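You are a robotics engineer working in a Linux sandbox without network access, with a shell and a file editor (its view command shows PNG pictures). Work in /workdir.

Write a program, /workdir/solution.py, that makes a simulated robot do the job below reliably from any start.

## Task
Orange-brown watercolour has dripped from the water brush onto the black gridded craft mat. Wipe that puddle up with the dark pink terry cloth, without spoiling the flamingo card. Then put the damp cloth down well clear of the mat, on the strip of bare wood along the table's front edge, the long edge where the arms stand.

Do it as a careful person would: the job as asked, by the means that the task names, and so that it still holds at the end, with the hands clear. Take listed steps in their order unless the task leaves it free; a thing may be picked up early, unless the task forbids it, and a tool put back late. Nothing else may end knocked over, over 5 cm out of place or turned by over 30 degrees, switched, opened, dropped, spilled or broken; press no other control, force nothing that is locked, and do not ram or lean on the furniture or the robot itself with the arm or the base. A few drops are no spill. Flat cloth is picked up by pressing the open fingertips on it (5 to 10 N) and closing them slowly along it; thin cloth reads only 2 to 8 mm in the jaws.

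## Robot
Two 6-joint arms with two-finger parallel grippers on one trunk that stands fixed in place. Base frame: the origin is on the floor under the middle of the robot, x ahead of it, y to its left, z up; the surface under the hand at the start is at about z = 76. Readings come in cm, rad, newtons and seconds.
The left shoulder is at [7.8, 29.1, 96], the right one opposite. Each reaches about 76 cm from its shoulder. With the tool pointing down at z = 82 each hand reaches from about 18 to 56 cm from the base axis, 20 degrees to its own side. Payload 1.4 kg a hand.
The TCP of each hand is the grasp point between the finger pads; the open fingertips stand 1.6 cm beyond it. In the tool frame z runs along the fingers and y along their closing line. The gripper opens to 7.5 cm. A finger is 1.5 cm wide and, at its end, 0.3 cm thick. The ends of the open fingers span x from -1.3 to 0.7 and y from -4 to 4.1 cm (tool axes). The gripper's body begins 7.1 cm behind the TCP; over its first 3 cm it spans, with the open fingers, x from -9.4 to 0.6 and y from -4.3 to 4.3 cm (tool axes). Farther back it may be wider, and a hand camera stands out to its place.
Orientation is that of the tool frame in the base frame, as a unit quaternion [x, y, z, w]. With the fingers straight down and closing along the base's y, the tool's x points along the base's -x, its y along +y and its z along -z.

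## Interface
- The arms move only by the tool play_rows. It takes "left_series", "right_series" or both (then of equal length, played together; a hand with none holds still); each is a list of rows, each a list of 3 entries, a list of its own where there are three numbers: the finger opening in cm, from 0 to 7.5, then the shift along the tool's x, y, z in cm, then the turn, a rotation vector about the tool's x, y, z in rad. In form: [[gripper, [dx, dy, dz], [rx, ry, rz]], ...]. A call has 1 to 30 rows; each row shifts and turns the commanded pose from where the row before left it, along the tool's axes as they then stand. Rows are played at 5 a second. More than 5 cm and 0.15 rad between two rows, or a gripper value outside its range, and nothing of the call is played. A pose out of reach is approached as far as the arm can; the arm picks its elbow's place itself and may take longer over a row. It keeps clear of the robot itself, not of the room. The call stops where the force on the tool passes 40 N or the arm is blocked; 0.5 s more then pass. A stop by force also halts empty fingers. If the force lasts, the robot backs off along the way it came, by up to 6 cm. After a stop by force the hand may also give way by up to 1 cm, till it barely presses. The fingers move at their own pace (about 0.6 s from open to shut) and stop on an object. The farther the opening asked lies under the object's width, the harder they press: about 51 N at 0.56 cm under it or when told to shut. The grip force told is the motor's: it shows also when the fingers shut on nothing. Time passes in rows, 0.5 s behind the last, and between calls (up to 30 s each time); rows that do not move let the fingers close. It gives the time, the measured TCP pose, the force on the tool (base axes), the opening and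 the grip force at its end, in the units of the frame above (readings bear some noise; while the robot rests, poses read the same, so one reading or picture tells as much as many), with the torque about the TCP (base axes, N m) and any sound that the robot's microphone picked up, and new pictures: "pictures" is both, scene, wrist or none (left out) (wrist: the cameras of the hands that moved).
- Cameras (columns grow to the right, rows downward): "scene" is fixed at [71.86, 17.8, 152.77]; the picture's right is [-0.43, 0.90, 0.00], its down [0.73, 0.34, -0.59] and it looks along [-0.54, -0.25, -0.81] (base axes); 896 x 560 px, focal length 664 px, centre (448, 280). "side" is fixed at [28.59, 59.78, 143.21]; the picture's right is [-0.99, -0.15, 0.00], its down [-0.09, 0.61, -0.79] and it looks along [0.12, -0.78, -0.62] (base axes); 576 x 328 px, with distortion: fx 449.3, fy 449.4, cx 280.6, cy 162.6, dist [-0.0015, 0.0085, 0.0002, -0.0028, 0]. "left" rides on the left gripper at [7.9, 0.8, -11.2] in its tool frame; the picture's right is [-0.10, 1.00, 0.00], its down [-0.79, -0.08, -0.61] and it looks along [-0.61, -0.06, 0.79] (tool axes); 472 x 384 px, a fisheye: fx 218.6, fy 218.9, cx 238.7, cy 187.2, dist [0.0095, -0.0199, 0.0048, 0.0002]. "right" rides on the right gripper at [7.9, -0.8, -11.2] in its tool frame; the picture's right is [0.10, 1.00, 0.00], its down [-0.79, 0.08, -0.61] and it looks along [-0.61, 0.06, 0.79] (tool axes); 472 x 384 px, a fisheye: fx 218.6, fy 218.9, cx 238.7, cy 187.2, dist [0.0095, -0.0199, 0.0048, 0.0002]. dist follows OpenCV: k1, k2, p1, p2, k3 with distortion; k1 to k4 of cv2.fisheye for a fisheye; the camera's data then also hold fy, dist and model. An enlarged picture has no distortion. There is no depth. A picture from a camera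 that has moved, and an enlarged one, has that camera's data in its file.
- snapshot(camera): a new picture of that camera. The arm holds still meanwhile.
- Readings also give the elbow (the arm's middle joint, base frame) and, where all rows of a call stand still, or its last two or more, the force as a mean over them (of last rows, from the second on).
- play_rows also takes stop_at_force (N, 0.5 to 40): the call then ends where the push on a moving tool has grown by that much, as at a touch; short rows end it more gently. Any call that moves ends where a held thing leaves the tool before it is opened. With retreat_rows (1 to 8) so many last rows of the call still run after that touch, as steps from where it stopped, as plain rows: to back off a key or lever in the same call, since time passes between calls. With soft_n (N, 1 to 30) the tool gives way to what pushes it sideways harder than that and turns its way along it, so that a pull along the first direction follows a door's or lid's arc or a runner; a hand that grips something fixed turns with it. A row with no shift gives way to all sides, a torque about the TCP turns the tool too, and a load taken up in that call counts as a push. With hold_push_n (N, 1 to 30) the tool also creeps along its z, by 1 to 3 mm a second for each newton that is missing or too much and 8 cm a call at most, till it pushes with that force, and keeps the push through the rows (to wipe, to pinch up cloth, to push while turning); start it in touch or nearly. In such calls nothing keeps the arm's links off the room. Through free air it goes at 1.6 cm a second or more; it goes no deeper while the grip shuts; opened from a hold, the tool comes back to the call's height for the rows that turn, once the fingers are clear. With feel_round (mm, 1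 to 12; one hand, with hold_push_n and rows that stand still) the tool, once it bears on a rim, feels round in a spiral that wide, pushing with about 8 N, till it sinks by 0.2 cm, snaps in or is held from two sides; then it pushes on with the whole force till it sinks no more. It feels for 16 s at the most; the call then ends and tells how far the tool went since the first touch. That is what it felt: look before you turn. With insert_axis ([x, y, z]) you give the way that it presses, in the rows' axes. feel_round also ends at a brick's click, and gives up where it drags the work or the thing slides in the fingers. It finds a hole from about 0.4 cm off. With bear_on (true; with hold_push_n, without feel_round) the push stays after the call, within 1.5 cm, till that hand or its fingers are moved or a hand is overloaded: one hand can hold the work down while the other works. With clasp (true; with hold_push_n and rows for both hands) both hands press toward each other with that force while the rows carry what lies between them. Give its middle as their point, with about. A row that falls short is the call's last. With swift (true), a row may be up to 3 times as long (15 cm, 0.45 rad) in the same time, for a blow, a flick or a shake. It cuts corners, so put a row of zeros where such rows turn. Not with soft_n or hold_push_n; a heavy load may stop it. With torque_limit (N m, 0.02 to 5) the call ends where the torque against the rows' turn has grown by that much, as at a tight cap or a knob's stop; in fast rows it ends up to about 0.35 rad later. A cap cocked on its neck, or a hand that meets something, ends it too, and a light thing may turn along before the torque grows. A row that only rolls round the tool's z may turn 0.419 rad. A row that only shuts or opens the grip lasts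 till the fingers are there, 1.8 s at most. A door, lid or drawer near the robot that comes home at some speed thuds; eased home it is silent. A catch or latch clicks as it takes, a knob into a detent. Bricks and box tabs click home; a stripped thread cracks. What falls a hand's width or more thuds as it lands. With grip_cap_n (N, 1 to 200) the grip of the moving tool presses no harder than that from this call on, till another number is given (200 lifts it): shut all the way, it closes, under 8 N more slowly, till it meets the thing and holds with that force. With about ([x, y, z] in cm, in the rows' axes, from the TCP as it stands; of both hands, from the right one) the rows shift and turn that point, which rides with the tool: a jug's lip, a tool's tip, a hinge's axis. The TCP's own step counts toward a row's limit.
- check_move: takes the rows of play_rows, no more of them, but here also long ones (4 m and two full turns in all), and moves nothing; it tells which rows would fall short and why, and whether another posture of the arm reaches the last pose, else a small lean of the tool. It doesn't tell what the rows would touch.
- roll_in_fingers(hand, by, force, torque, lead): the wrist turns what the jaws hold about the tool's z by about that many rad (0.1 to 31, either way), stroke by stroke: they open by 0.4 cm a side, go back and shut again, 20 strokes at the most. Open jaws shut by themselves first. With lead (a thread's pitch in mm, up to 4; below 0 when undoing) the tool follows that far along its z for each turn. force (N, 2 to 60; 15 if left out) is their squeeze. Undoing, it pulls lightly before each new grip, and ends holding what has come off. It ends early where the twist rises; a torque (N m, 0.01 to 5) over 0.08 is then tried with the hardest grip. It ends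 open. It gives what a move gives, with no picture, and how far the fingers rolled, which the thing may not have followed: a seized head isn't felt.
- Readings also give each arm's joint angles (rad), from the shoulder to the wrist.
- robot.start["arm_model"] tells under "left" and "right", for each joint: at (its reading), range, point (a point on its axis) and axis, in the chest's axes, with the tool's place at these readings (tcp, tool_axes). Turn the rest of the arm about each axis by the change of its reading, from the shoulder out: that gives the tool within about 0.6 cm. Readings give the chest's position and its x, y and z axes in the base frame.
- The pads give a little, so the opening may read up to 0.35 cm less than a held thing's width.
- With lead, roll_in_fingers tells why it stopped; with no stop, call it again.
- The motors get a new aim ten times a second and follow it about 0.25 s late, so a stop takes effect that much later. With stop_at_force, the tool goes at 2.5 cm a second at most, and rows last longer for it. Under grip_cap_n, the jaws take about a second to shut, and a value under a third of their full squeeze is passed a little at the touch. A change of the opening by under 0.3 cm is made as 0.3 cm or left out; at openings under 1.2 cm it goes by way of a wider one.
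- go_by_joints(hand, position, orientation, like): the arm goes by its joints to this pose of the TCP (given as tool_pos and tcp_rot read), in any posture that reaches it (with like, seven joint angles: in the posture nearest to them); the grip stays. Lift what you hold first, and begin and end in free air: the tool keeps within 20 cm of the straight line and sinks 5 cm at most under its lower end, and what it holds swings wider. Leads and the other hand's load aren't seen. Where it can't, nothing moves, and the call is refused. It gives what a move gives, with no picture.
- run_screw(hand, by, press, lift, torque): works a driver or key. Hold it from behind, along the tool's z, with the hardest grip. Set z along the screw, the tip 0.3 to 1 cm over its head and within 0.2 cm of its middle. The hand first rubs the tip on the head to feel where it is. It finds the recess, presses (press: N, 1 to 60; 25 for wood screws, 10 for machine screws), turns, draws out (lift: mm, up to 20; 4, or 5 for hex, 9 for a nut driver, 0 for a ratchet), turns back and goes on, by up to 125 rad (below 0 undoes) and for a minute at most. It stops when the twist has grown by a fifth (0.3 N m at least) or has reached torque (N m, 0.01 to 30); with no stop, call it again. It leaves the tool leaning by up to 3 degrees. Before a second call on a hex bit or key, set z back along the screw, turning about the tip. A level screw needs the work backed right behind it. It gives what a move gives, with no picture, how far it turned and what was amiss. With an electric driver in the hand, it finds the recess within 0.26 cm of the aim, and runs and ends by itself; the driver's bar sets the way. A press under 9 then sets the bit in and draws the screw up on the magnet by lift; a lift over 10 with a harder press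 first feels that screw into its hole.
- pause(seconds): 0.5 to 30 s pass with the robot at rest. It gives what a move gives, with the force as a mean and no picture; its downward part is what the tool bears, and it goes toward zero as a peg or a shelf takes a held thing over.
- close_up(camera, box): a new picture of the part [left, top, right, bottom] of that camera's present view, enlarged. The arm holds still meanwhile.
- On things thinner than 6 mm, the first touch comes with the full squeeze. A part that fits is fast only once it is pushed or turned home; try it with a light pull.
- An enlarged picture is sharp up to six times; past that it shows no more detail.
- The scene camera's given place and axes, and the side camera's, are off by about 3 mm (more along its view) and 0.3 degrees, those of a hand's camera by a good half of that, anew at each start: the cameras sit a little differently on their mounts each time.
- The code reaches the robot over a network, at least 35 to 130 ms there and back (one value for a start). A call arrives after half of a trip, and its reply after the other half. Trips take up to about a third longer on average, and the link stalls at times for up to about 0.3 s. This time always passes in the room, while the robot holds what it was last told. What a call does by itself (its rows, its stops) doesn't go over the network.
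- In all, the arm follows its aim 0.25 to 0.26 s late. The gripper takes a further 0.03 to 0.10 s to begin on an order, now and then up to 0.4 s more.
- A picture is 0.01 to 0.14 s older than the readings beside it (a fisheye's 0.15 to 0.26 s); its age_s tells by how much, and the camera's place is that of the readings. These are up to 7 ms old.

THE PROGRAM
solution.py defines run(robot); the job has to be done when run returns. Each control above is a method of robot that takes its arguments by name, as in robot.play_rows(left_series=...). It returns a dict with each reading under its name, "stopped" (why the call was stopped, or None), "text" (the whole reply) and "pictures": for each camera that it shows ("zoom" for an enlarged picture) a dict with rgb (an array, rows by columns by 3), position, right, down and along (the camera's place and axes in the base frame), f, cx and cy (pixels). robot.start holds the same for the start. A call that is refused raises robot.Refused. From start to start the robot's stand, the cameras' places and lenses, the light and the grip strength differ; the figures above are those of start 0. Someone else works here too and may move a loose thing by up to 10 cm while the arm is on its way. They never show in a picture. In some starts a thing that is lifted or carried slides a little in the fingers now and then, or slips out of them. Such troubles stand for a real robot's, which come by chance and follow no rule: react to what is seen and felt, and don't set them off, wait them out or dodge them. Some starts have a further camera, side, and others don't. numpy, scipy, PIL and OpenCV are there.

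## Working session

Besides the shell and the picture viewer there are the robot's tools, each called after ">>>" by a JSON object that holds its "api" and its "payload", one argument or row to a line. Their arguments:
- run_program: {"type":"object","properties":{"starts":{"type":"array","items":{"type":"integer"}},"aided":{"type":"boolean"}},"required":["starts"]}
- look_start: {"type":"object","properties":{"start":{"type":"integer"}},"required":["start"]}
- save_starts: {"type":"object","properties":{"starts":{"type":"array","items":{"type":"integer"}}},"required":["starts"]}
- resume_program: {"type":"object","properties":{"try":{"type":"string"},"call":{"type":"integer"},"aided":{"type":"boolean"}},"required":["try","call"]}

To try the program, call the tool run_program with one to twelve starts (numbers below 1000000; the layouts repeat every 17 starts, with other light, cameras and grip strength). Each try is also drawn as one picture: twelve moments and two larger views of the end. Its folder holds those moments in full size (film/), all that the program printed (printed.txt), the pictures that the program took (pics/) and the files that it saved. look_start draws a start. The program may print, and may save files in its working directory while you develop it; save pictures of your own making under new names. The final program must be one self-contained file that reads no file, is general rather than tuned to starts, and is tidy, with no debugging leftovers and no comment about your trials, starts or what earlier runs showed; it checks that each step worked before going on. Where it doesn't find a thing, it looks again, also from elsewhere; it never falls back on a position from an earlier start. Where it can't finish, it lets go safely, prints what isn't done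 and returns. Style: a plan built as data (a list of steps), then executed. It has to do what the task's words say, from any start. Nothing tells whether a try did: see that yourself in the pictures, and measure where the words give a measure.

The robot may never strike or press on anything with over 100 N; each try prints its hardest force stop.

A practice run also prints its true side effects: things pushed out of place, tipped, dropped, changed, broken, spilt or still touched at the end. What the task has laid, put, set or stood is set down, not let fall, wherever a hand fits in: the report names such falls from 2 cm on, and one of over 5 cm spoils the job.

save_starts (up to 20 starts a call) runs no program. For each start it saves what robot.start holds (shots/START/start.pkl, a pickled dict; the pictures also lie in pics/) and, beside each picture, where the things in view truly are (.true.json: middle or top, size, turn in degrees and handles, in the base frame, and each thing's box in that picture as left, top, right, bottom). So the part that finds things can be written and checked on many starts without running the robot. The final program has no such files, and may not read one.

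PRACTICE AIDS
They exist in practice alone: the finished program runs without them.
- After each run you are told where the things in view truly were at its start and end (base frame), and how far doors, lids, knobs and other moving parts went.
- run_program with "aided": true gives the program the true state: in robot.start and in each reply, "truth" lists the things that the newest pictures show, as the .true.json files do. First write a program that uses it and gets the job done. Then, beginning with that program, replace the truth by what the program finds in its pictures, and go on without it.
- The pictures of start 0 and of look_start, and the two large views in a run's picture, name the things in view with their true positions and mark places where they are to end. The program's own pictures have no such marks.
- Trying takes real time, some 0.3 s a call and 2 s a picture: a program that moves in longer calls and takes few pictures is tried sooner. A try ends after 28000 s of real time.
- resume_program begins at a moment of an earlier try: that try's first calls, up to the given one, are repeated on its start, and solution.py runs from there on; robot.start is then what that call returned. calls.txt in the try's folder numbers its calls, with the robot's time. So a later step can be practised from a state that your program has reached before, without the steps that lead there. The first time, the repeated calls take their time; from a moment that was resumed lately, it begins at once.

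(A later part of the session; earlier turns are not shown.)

View /workdir/w/m0.png

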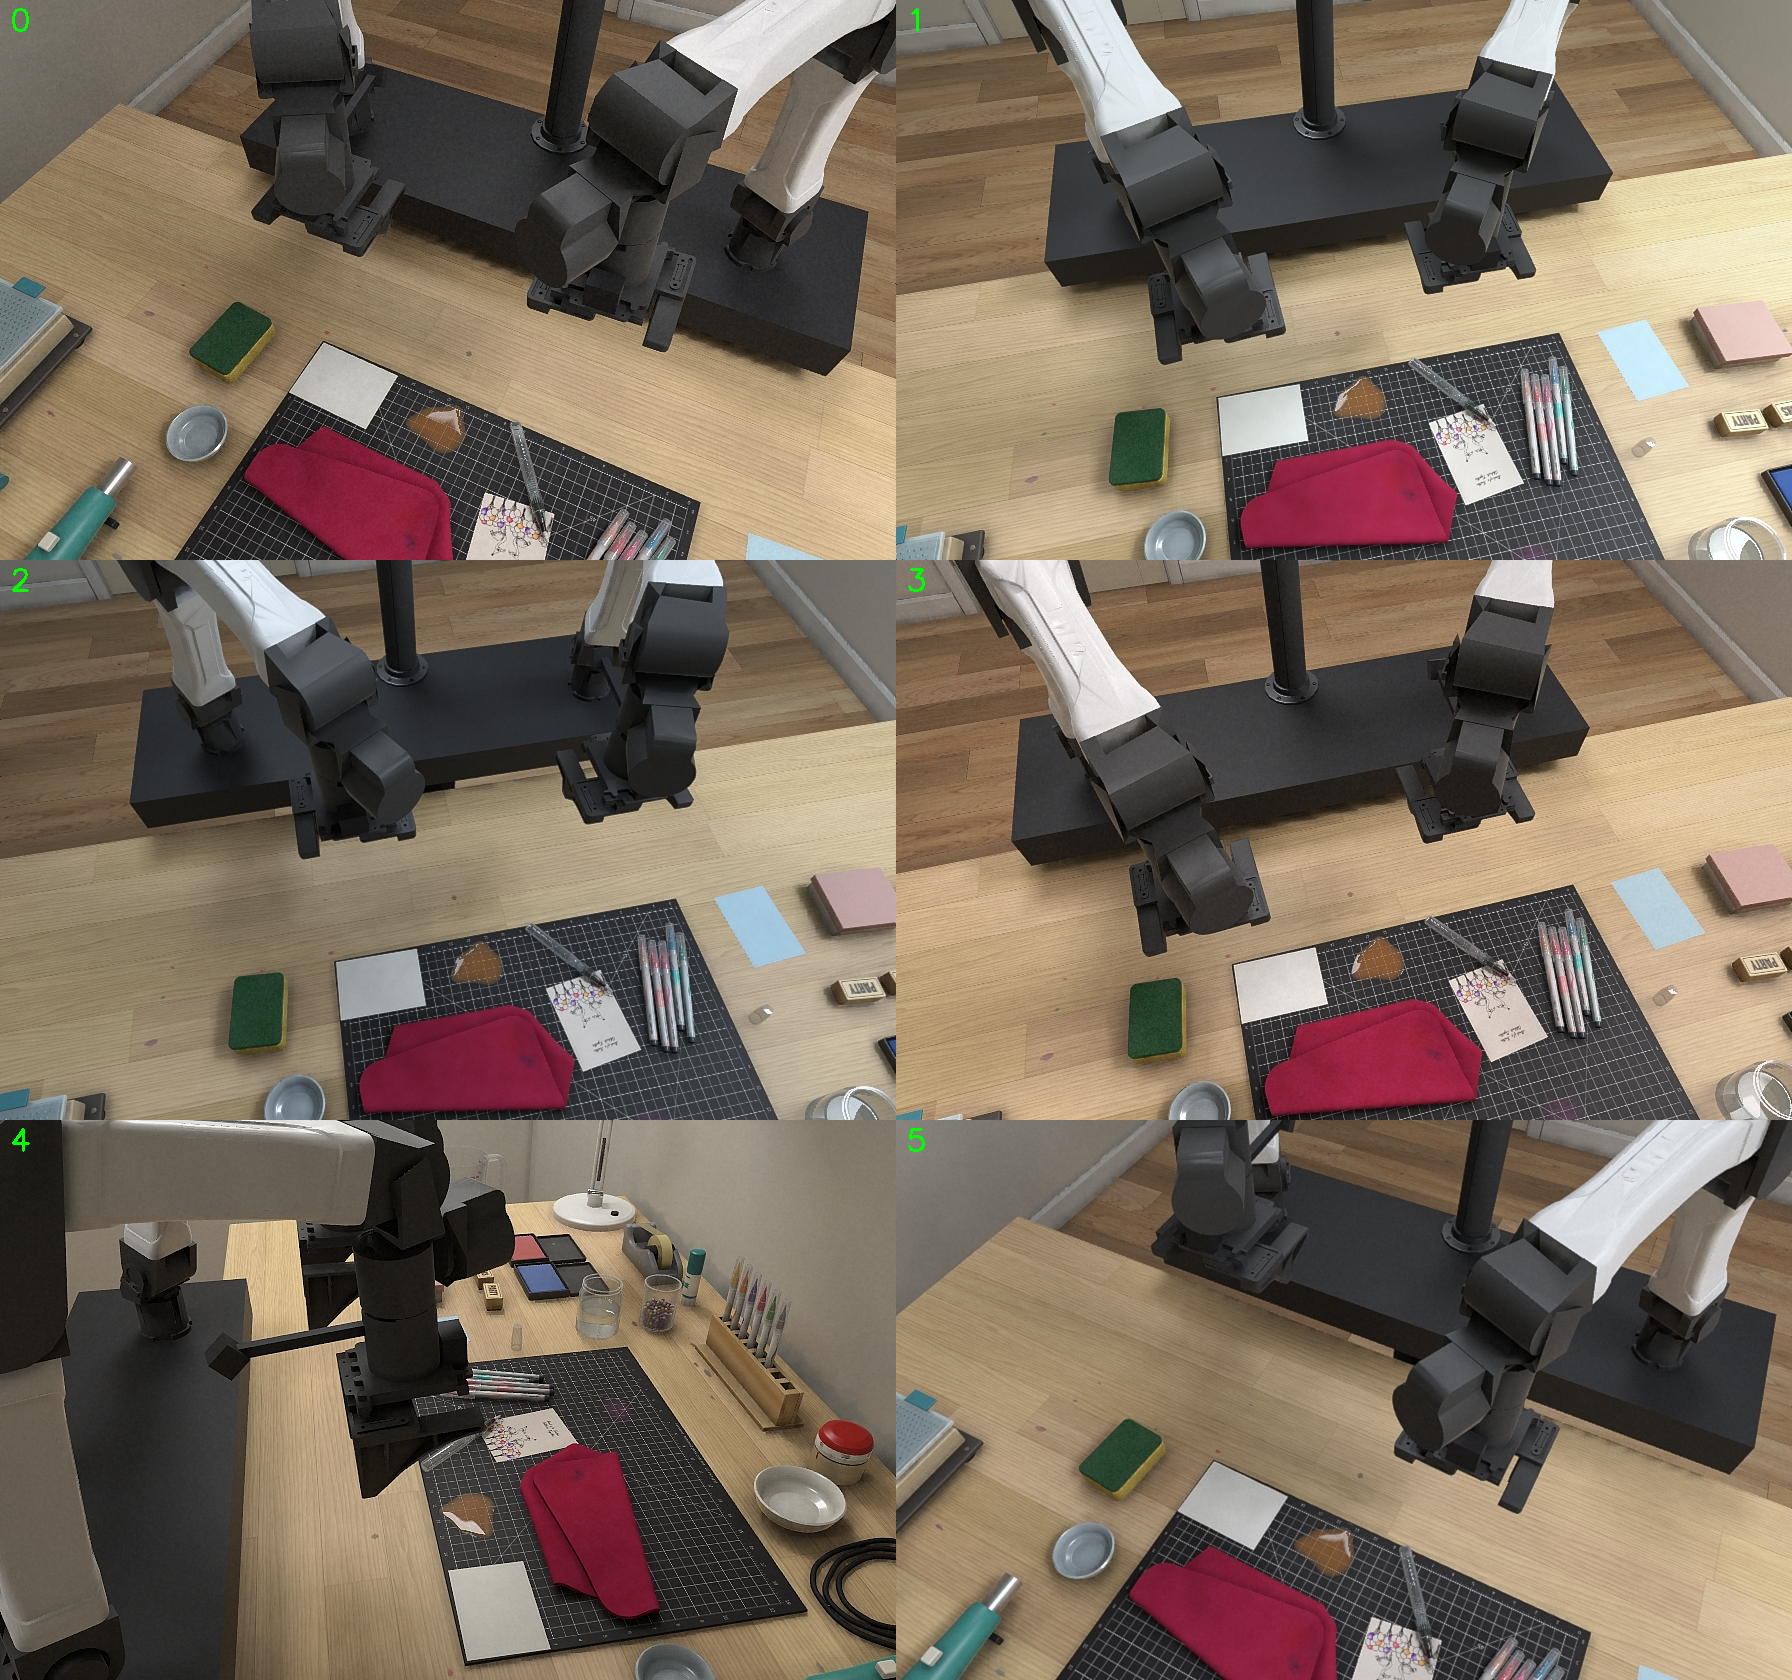

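View /workdir/w/m1.png

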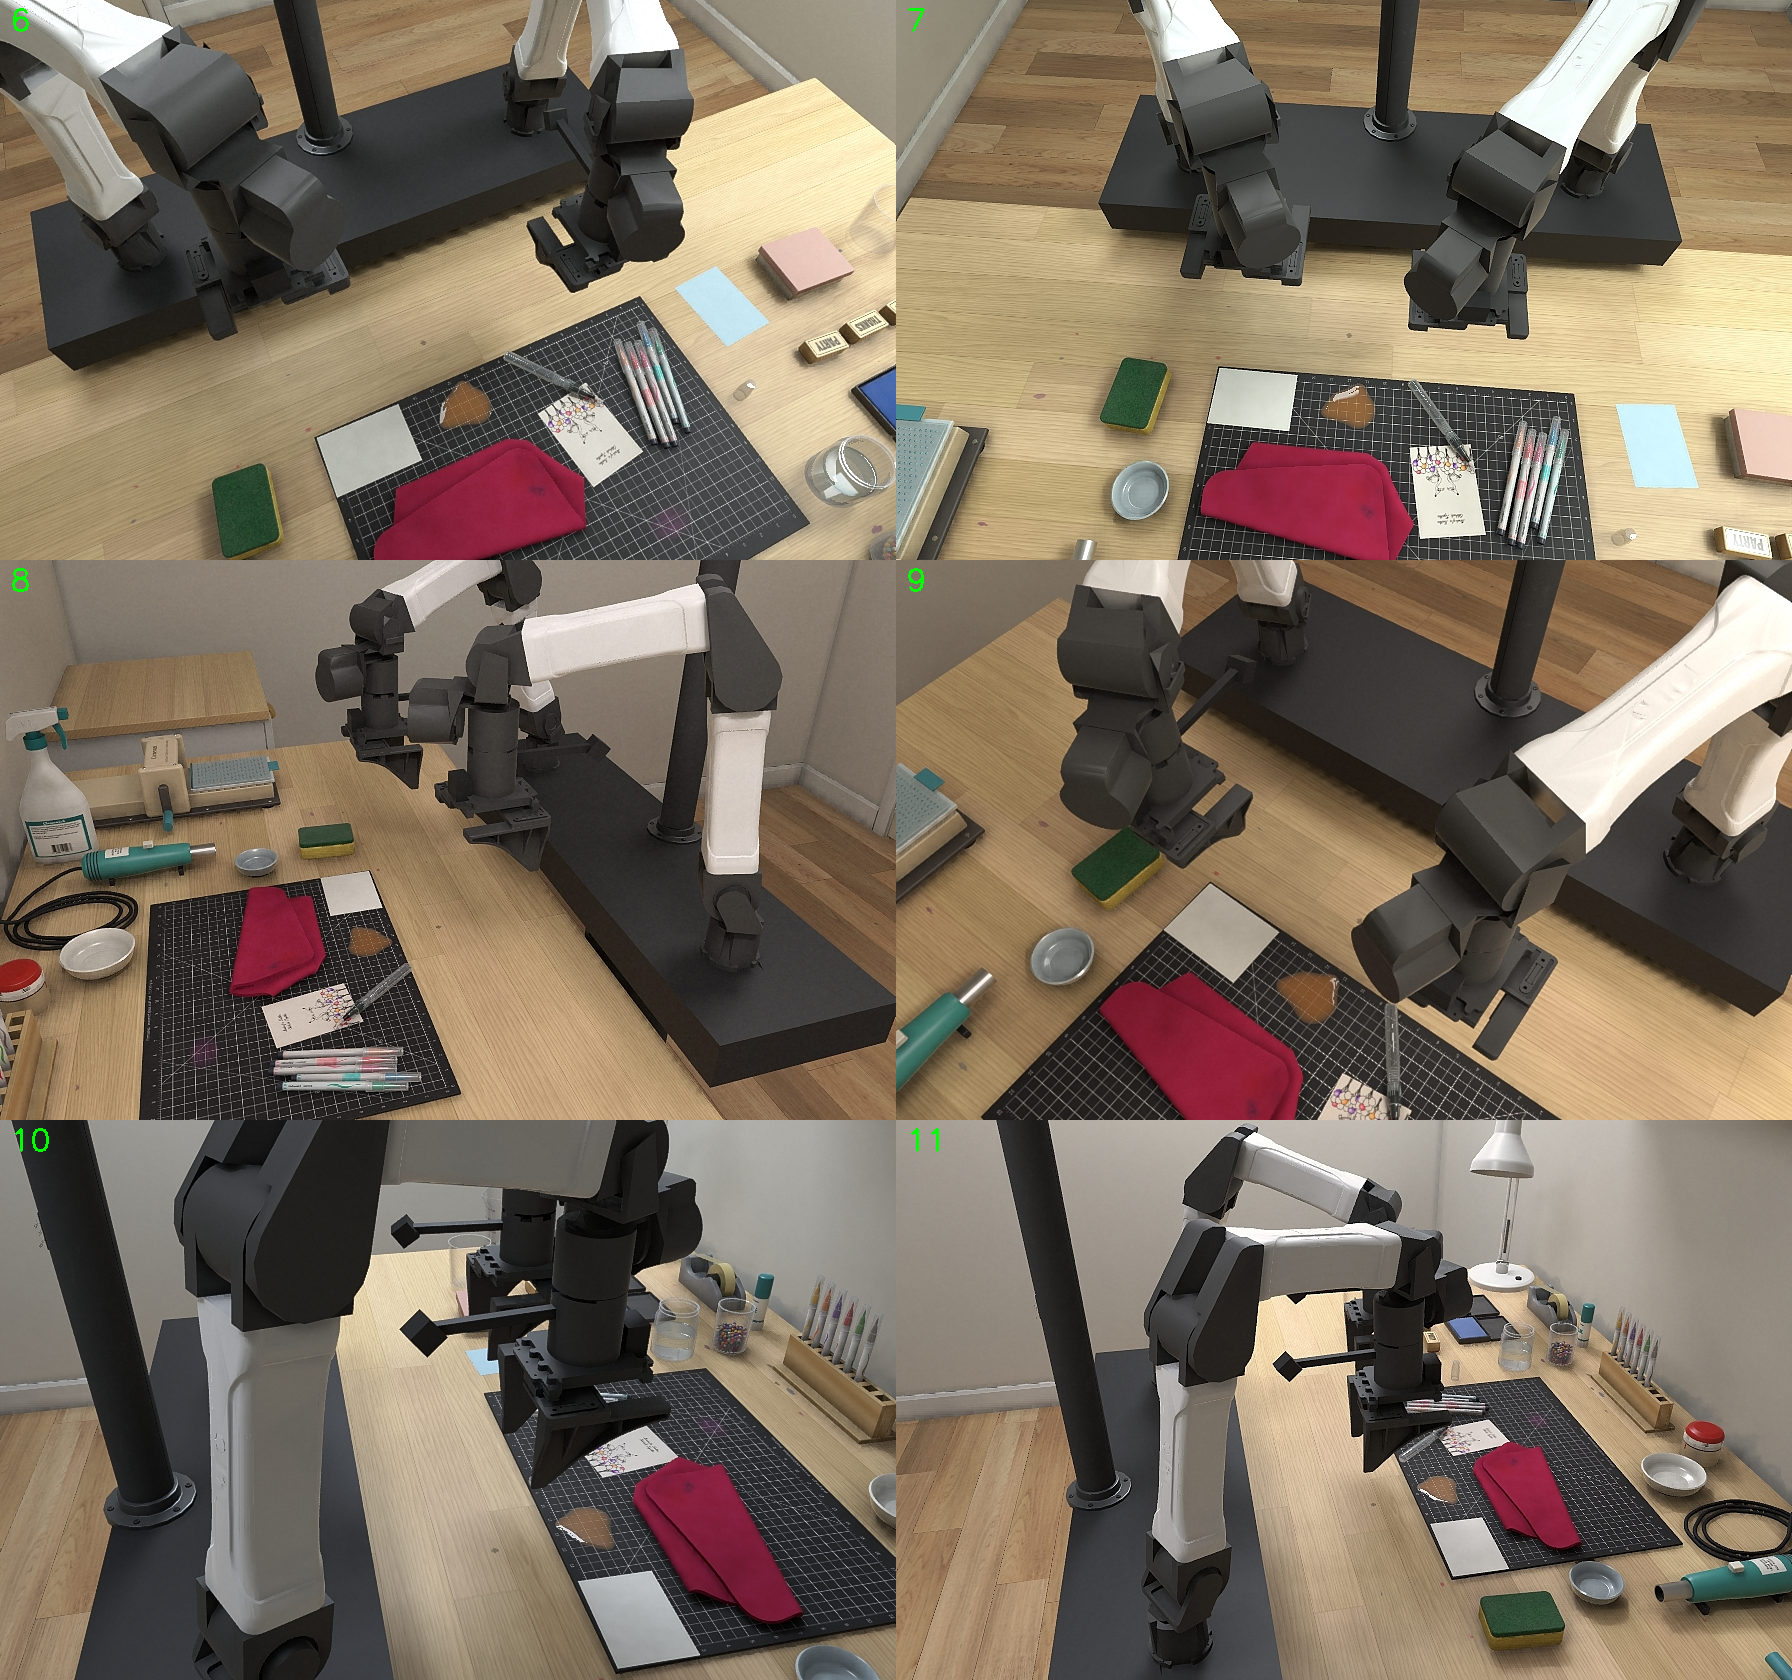

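View /workdir/w/m2.png

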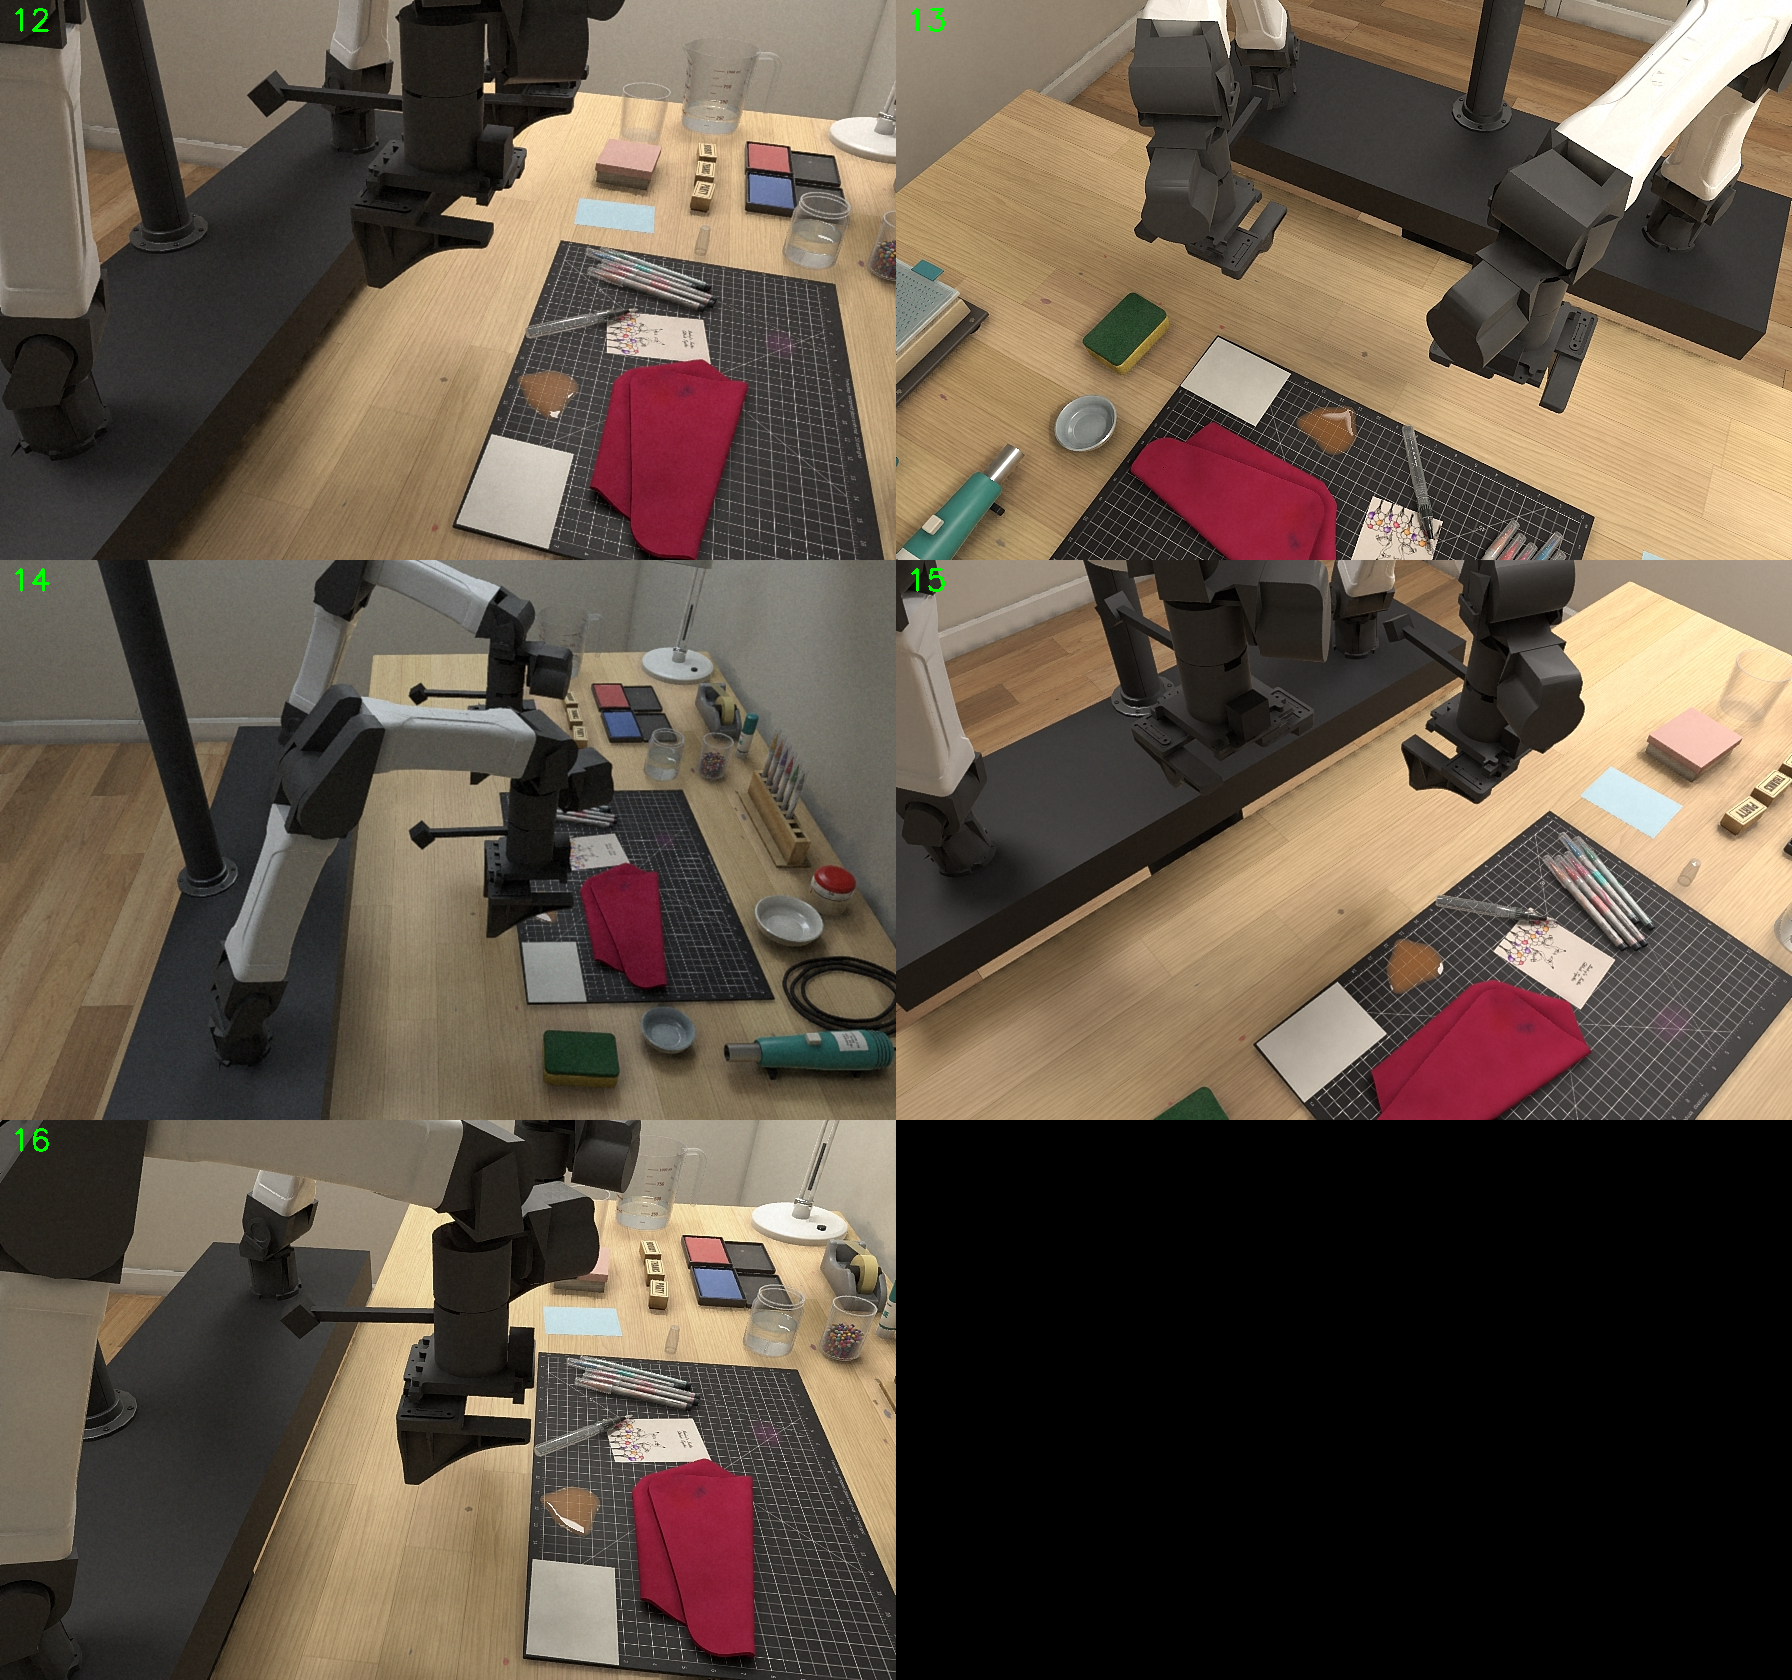

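```bash
cd /workdir; cat > w/tr.py <<'E'
import json,glob
for i in range(17):
    T={}
    for f in glob.glob(f'shots/{i}/pics/*.true.json'):
        for t in json.load(open(f))['things']: T[t['name']]=t
    if i==0:
        for k,t in T.items(): print(k,{a:b for a,b in t.items() if a not in('name','box')})
    print(i,'cloth',T['terry cloth']['centre'],T['terry cloth']['lies_open'],'strip',T.get('table front strip',{}).get('top'),T.get('table front strip',{}).get('yaw'),'white',T['blank white card']['centre'],'flam',T['flamingo card']['centre'],'brush',T['water brush']['centre'],'sponge',T['sponge']['centre'])
E
python3 w/tr.py
cat > w/cam.py <<'E'
import numpy as np,cv2,pickle,json
def load(i): return pickle.load(open(f'/workdir/shots/{i}/start.pkl','rb'))
def loadpic(path):
    p=json.load(open(path.replace('.png','.json'))); p['rgb']=cv2.imread(path)[:,:,::-1].copy(); return p
def project(p,P):
    d=np.asarray(P,float)-np.asarray(p['position'])
    x,y,z=d@np.asarray(p['right']),d@np.asarray(p['down']),d@np.asarray(p['along'])
    k=p.get('dist'); m=p.get('model')
    if m=='fisheye':
        r=np.hypot(x,y)+1e-9; th=np.arctan2(r,z); t2=th*th
        td=th*(1+t2*(k[0]+t2*(k[1]+t2*(k[2]+t2*k[3])))); a,b=x/r*td,y/r*td
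    else:
        z=np.maximum(z,1e-3); a,b=x/z,y/z
        if k is not None:
            r2=a*a+b*b; g=1+r2*(k[0]+r2*(k[1]+r2*k[4]))
            a,b=a*g+2*k[2]*a*b+k[3]*(r2+2*a*a), b*g+k[2]*(r2+2*b*b)+2*k[3]*a*b
    return p['f']*a+p['cx'],p.get('fy',p['f'])*b+p['cy']
def top(p,z=76.5,x0=5,x1=80,y0=-45,y1=45,s=8):
    X,Y=np.meshgrid(np.arange(x0,x1,1/s),np.arange(y0,y1,1/s),indexing='ij')
    u,v=project(p,np.stack([X,Y,0*X+z],-1))
    return cv2.remap(p['rgb'],u.astype('f4'),v.astype('f4'),cv2.INTER_LINEAR)
E
cd w; python3 -c "
from cam import *
rows=[]
for i in (0,4,14):
    s=load(i); rows.append(np.hstack([top(s['pictures'][c],s=5) for c in ('scene','side','right','left')]))
cv2.imwrite('t.png',np.vstack(rows)[:,:,::-1])
for i in range(17):
    p=load(i)['pictures']['side']; print(i,p['position'],p['f'],p['rgb'].shape, load(i)['pictures']['right']['rgb'].shape,load(i)['pictures']['right']['f'])
"
```

```text
terry cloth {'centre': [54.4, -1.8, 77.2], 'corners': [[61.6, 8.4, 77.0], [49.8, 7.1, 77.2], [48.2, -10.3, 77.2], [57.4, -15.4, 77.1]], 'top_z': 78.2, 'own_corners': [[55.6, 7.7, 76.8], [52.9, -6.9, 76.8], [53.1, -15.2, 77.2], [50.5, 5.9, 78.1]], 'lies_open': 0.52}
table front strip {'top': [22.5, 8.0, 76.0], 'size': [120.0, 23.0], 'yaw': -90.0}
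blank white card {'centre': [41.7, -11.6, 76.5], 'corners': [[45.7, -17.3, 76.5], [45.9, -6.0, 76.5], [37.7, -5.9, 76.5], [37.5, -17.2, 76.5]], 'top_z': 76.5, 'own_corners': [[37.5, -17.2, 76.5], [45.7, -17.3, 76.5], [45.9, -6.0, 76.5], [37.7, -5.9, 76.5]], 'lies_open': 1.0}
water brush {'centre': [41.4, 13.1, 77.2], 'size': [1.4, 1.4, 9.6], 'yaw': 147.0, 'tilt': 90, 'foot_top_z': [76.5, 77.9]}
sponge {'centre': [43.0, -27.5, 77.6], 'corners': [[47.7, -24.9, 76.3], [38.8, -24.1, 76.3], [38.3, -30.1, 76.3], [47.2, -30.9, 77.7]], 'top_z': 79.2}
brush head {'centre': [47.0, 17.2, 77.2], 'size': [1.5, 1.4, 5.7], 'yaw': 151.0, 'tilt': 90, 'foot_top_z': [76.5, 78.0]}
pen cap {'centre': [45.3, 30.4, 77.1], 'size': [1.2, 1.2, 4.9], 'yaw': 72.0, 'tilt': 89, 'foot_top_z': [76.2, 78.0]}
melon brush pen {'centre': [49.9, 23.6, 77.0], 'size': [1.0, 1.0, 14.5], 'yaw': -103.0, 'tilt': 89, 'foot_top_z': [76.3, 77.8]}
flamingo card {'centre': [51.9, 15.2, 76.5], 'corners': [[58.0, 11.9, 76.5], [56.9, 20.0, 76.5], [45.7, 18.5, 76.5], [46.8, 10.4, 76.5]], 'top_z': 76.5, 'own_corners': [[45.7, 18.5, 76.5], [46.8, 10.4, 76.5], [58.0, 11.9, 76.5], [56.9, 20.0, 76.5]], 'lies_open': 1.0}
harbour brush pen {'centre': [48.9, 28.0, 77.0], 'size': [1.0, 1.0, 14.5], 'yaw': -105.0, 'tilt': 89, 'foot_top_z': [76.2, 77.8]}
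rosehip brush pen {'centre': [51.0, 24.7, 77.0], 'size': [1.0, 1.0, 14.5], 'yaw': 74.0, 'tilt': 89, 'foot_top_z': [76.2, 77.8]}
foxglove brush pen {'centre': [51.3, 26.0, 77.0], 'size': [1.0, 1.0, 14.5], 'yaw': -95.0, 'tilt': 89, 'foot_top_z': [76.4, 77.7]}
0 cloth [54.4, -1.8, 77.2] 0.52 strip [22.5, 8.0, 76.0] -90.0 white [41.7, -11.6, 76.5] flam [51.9, 15.2, 76.5] brush [41.4, 13.1, 77.2] sponge [43.0, -27.5, 77.6]
1 cloth [54.4, -6.8, 77.2] 0.52 strip [22.5, 3.0, 76.0] -90.0 white [41.7, -16.6, 76.5] flam [51.9, 10.2, 76.5] brush [41.4, 8.1, 77.2] sponge [43.0, -32.5, 77.6]
2 cloth [59.4, -1.8, 77.2] 0.52 strip [27.5, 8.0, 76.0] -90.0 white [46.7, -11.6, 76.5] flam [56.9, 15.2, 76.5] brush [46.4, 13.1, 77.2] sponge [48.0, -27.5, 77.6]
3 cloth [54.4, -1.8, 77.2] 0.52 strip [22.5, 8.0, 76.0] -90.0 white [41.7, -11.6, 76.5] flam [51.9, 15.2, 76.5] brush [41.4, 13.1, 77.2] sponge [43.0, -27.5, 77.6]
4 cloth [54.4, -6.8, 77.2] 0.52 strip [22.5, 3.0, 76.0] -90.0 white [41.7, -16.6, 76.5] flam [51.9, 10.2, 76.5] brush [41.4, 8.1, 77.2] sponge [43.0, -32.5, 77.6]
0 [ 28.59  59.78 143.21] 449.3 (328, 576, 3) (384, 472, 3) 218.6
1 [ 37.37  64.06 181.46] 449.3 (328, 576, 3) (384, 472, 3) 218.6
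2 [ 73.92 -68.34 167.85] 449.3 (328, 576, 3) (384, 472, 3) 218.6
3 [ 35.94  59.05 138.21] 449.3 (328, 576, 3) (384, 472, 3) 218.6
4 [ 76.25  -2.52 151.48] 348.9 (328, 576, 3) (384, 472, 3) 218.6
5 [ 31.41 -83.29 168.29] 449.3 (328, 576, 3) (384, 472, 3) 218.6
6 [  31.09 -101.38  204.47] 449.3 (328, 576, 3) (384, 472, 3) 218.6
7 [ 61.74  91.87 206.75] 449.3 (328, 576, 3) (384, 472, 3) 218.6
8 [ 78.78  23.25 148.48] 405.1 (328, 576, 3) (384, 472, 3) 218.6
9 [ 78.24 -90.93 202.12] 449.3 (328, 576, 3) (384, 472, 3) 218.6
10 [ 77.6  -80.94 154.79] 449.3 (328, 576, 3) (384, 472, 3) 218.6
11 [ 44.36  64.65 134.25] 449.3 (328, 576, 3) (384, 472, 3) 218.6
12 [ 27.99  65.45 131.85] 449.3 (328, 576, 3) (384, 472, 3) 218.6
13 [ 57.07 -63.47 180.64] 449.3 (328, 576, 3) (384, 472, 3) 218.6
14 [ 31.94  60.59 141.78] 449.3 (328, 576, 3) (384, 472, 3) 218.6
15 [  8.44 -71.95 173.63] 449.3 (328, 576, 3) (384, 472, 3) 218.6
16 [ 46.38  67.45 135.63] 449.3 (328, 576, 3) (384, 472, 3) 218.6Traceback (most recent call last):
  File "/workdir/w/tr.py", line 8, in <module>
    print(i,'cloth',T['terry cloth']['centre'],T['terry cloth']['lies_open'],'strip',T.get('table front strip',{}).get('top'),T.get('table front strip',{}).get('yaw'),'white',T['blank white card']['centre'],'flam',T['flamingo card']['centre'],'brush',T['water brush']['centre'],'sponge',T['sponge']['centre'])
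                                                                                                                                                                               ~^^^^^^^^^^^^^^^^^^^^
KeyError: 'blank white card'
```

View /workdir/w/t.png

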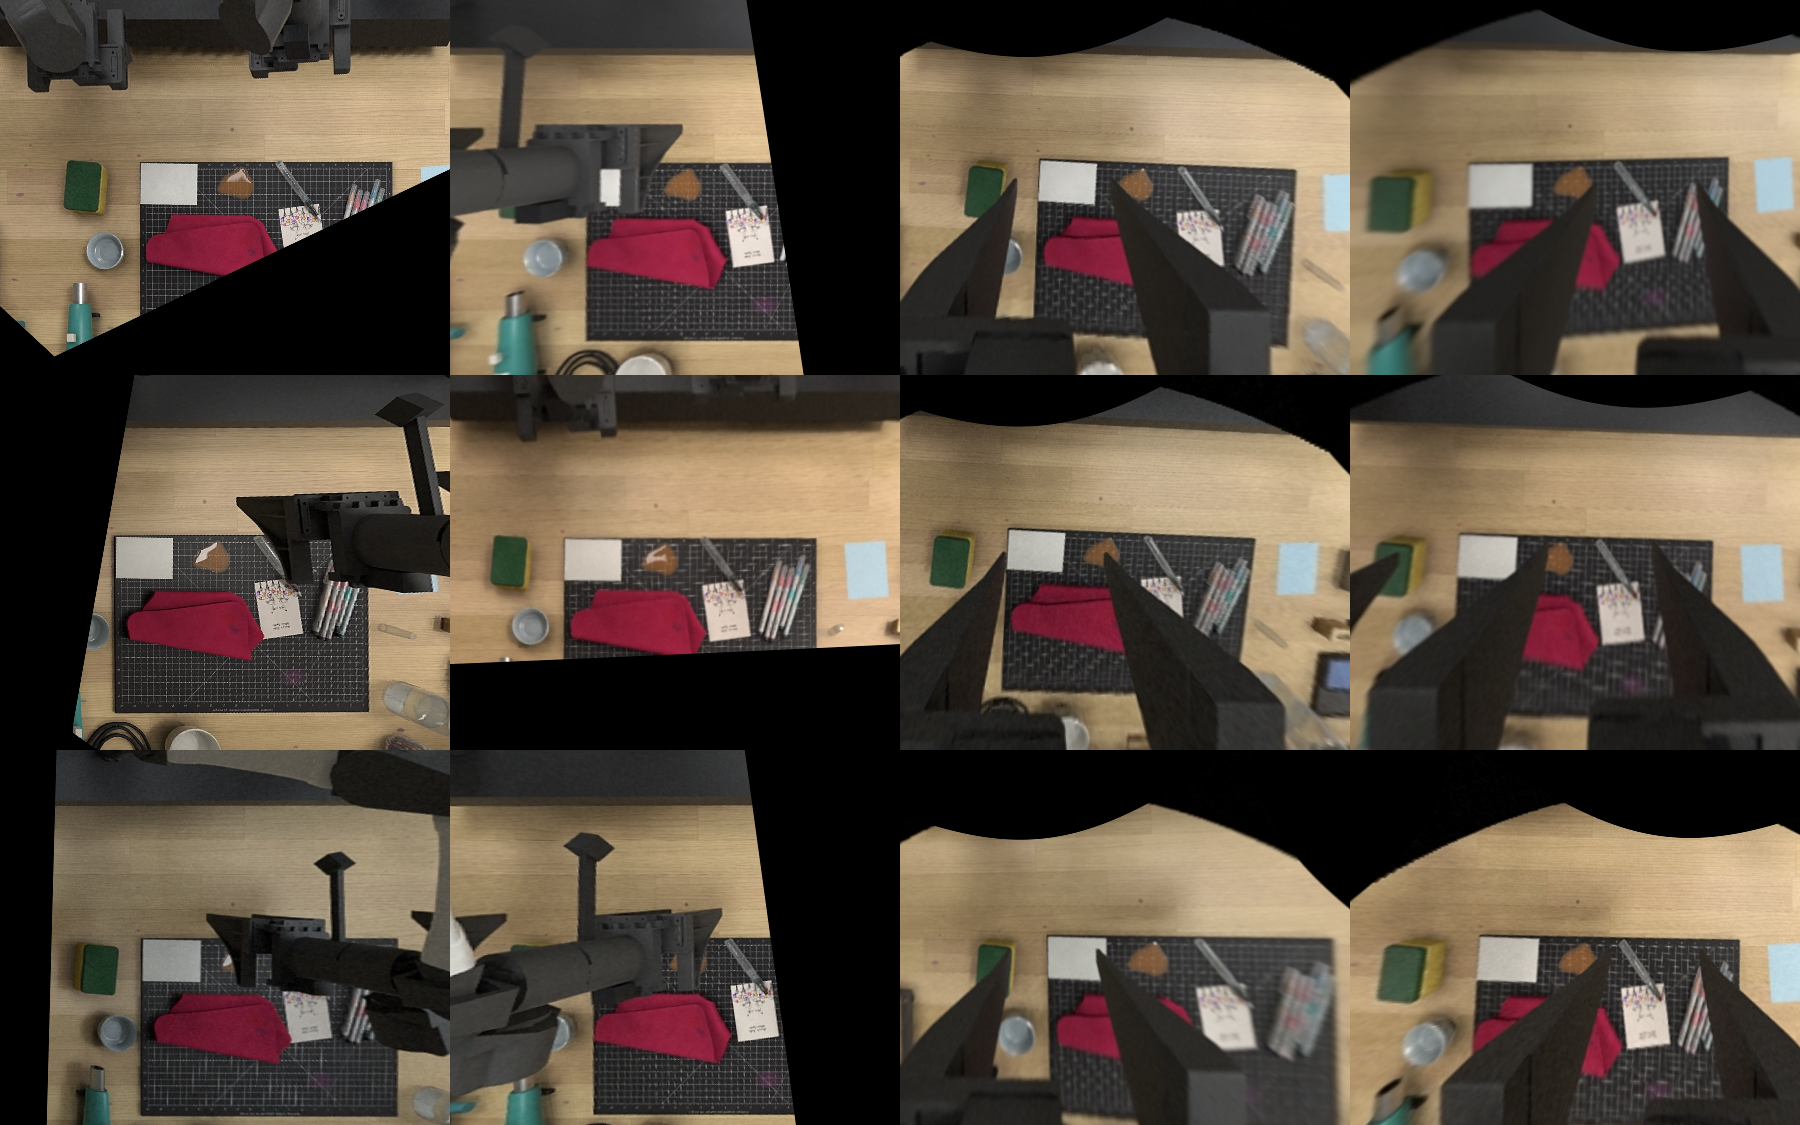

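```bash
cd /workdir; cat > w/tr.py <<'E'
import json,glob
for i in range(17):
    T={}
    for f in glob.glob(f'shots/{i}/pics/*.true.json'):
        for t in json.load(open(f))['things']: T[t['name']]=t
    g=lambda n,k='centre':T.get(n,{}).get(k)
    print(i,'cloth',g('terry cloth'),'strip',g('table front strip','top'),g('table front strip','yaw'),'white',g('blank white card'),'flam',g('flamingo card'),'brush',g('water brush'),'sponge',g('sponge'), len(T))
E
python3 w/tr.py
cd w; python3 -c "
from cam import *
ims=[top(load(i)['pictures']['scene'],z=76.8,x0=30,x1=70,y0=-27,y1=27,s=16) for i in (4,16,12,1)]
cv2.imwrite('t.png',np.vstack([np.hstack(ims[:2]),np.hstack(ims[2:])])[:,:,::-1])
"
```

```text
0 cloth [54.4, -1.8, 77.2] strip [22.5, 8.0, 76.0] -90.0 white [41.7, -11.6, 76.5] flam [51.9, 15.2, 76.5] brush [41.4, 13.1, 77.2] sponge [43.0, -27.5, 77.6] 12
1 cloth [54.4, -6.8, 77.2] strip [22.5, 3.0, 76.0] -90.0 white [41.7, -16.6, 76.5] flam [51.9, 10.2, 76.5] brush [41.4, 8.1, 77.2] sponge [43.0, -32.5, 77.6] 12
2 cloth [59.4, -1.8, 77.2] strip [27.5, 8.0, 76.0] -90.0 white [46.7, -11.6, 76.5] flam [56.9, 15.2, 76.5] brush [46.4, 13.1, 77.2] sponge [48.0, -27.5, 77.6] 12
3 cloth [54.4, -1.8, 77.2] strip [22.5, 8.0, 76.0] -90.0 white [41.7, -11.6, 76.5] flam [51.9, 15.2, 76.5] brush [41.4, 13.1, 77.2] sponge [43.0, -27.5, 77.6] 12
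4 cloth [54.4, -6.8, 77.2] strip [22.5, 3.0, 76.0] -90.0 white [41.7, -16.6, 76.5] flam [51.9, 10.2, 76.5] brush [41.4, 8.1, 77.2] sponge [43.0, -32.5, 77.6] 12
5 cloth [59.4, -1.8, 77.2] strip [27.5, 8.0, 76.0] -90.0 white None flam [56.9, 15.2, 76.5] brush [46.4, 13.1, 77.2] sponge None 12
6 cloth [54.4, -1.8, 77.2] strip [22.5, 8.0, 76.0] -90.0 white [41.7, -11.6, 76.5] flam [51.9, 15.2, 76.5] brush [41.4, 13.1, 77.2] sponge None 12
7 cloth [54.4, -6.8, 77.2] strip [22.5, 3.0, 76.0] -90.0 white [41.7, -16.6, 76.5] flam [51.9, 10.2, 76.5] brush [41.4, 8.1, 77.2] sponge None 12
8 cloth [59.4, -1.8, 77.2] strip [27.5, 8.0, 76.0] -90.0 white [46.7, -11.6, 76.5] flam [56.9, 15.2, 76.5] brush [46.4, 13.1, 77.2] sponge [48.0, -27.5, 77.6] 12
9 cloth [54.4, -1.8, 77.2] strip [22.5, 8.0, 76.0] -90.0 white [41.7, -11.6, 76.5] flam [51.9, 15.2, 76.5] brush [41.4, 13.1, 77.2] sponge [43.0, -27.5, 77.6] 13
10 cloth [54.4, -6.8, 77.2] strip [22.5, 3.0, 76.0] -90.0 white [41.7, -16.6, 76.5] flam [51.9, 10.2, 76.5] brush [41.4, 8.1, 77.2] sponge [43.0, -32.5, 77.6] 15
11 cloth [59.4, -1.8, 77.2] strip [27.5, 8.0, 76.0] -90.0 white [46.7, -11.6, 76.5] flam [56.9, 15.2, 76.5] brush [46.4, 13.1, 77.2] sponge [48.0, -27.5, 77.6] 16
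12 cloth [54.4, -6.8, 77.2] strip [22.5, 3.0, 76.0] -90.0 white [41.7, -16.6, 76.5] flam [51.9, 10.2, 76.5] brush [41.4, 8.1, 77.2] sponge [43.0, -32.5, 77.6] 12
13 cloth [59.4, -1.8, 77.2] strip [27.5, 8.0, 76.0] -90.0 white [46.7, -11.6, 76.5] flam [56.9, 15.2, 76.5] brush [46.4, 13.1, 77.2] sponge [48.0, -27.5, 77.6] 13
14 cloth [59.4, -1.8, 77.2] strip [27.5, 8.0, 76.0] -90.0 white [46.7, -11.6, 76.5] flam [56.9, 15.2, 76.5] brush [46.4, 13.1, 77.2] sponge [48.0, -27.5, 77.6] 13
15 cloth [59.4, -1.8, 77.2] strip [27.5, 8.0, 76.0] -90.0 white None flam [56.9, 15.2, 76.5] brush [46.4, 13.1, 77.2] sponge None 12
16 cloth [59.4, -1.8, 77.2] strip [27.5, 8.0, 76.0] -90.0 white [46.7, -11.6, 76.5] flam [56.9, 15.2, 76.5] brush [46.4, 13.1, 77.2] sponge None 12
```

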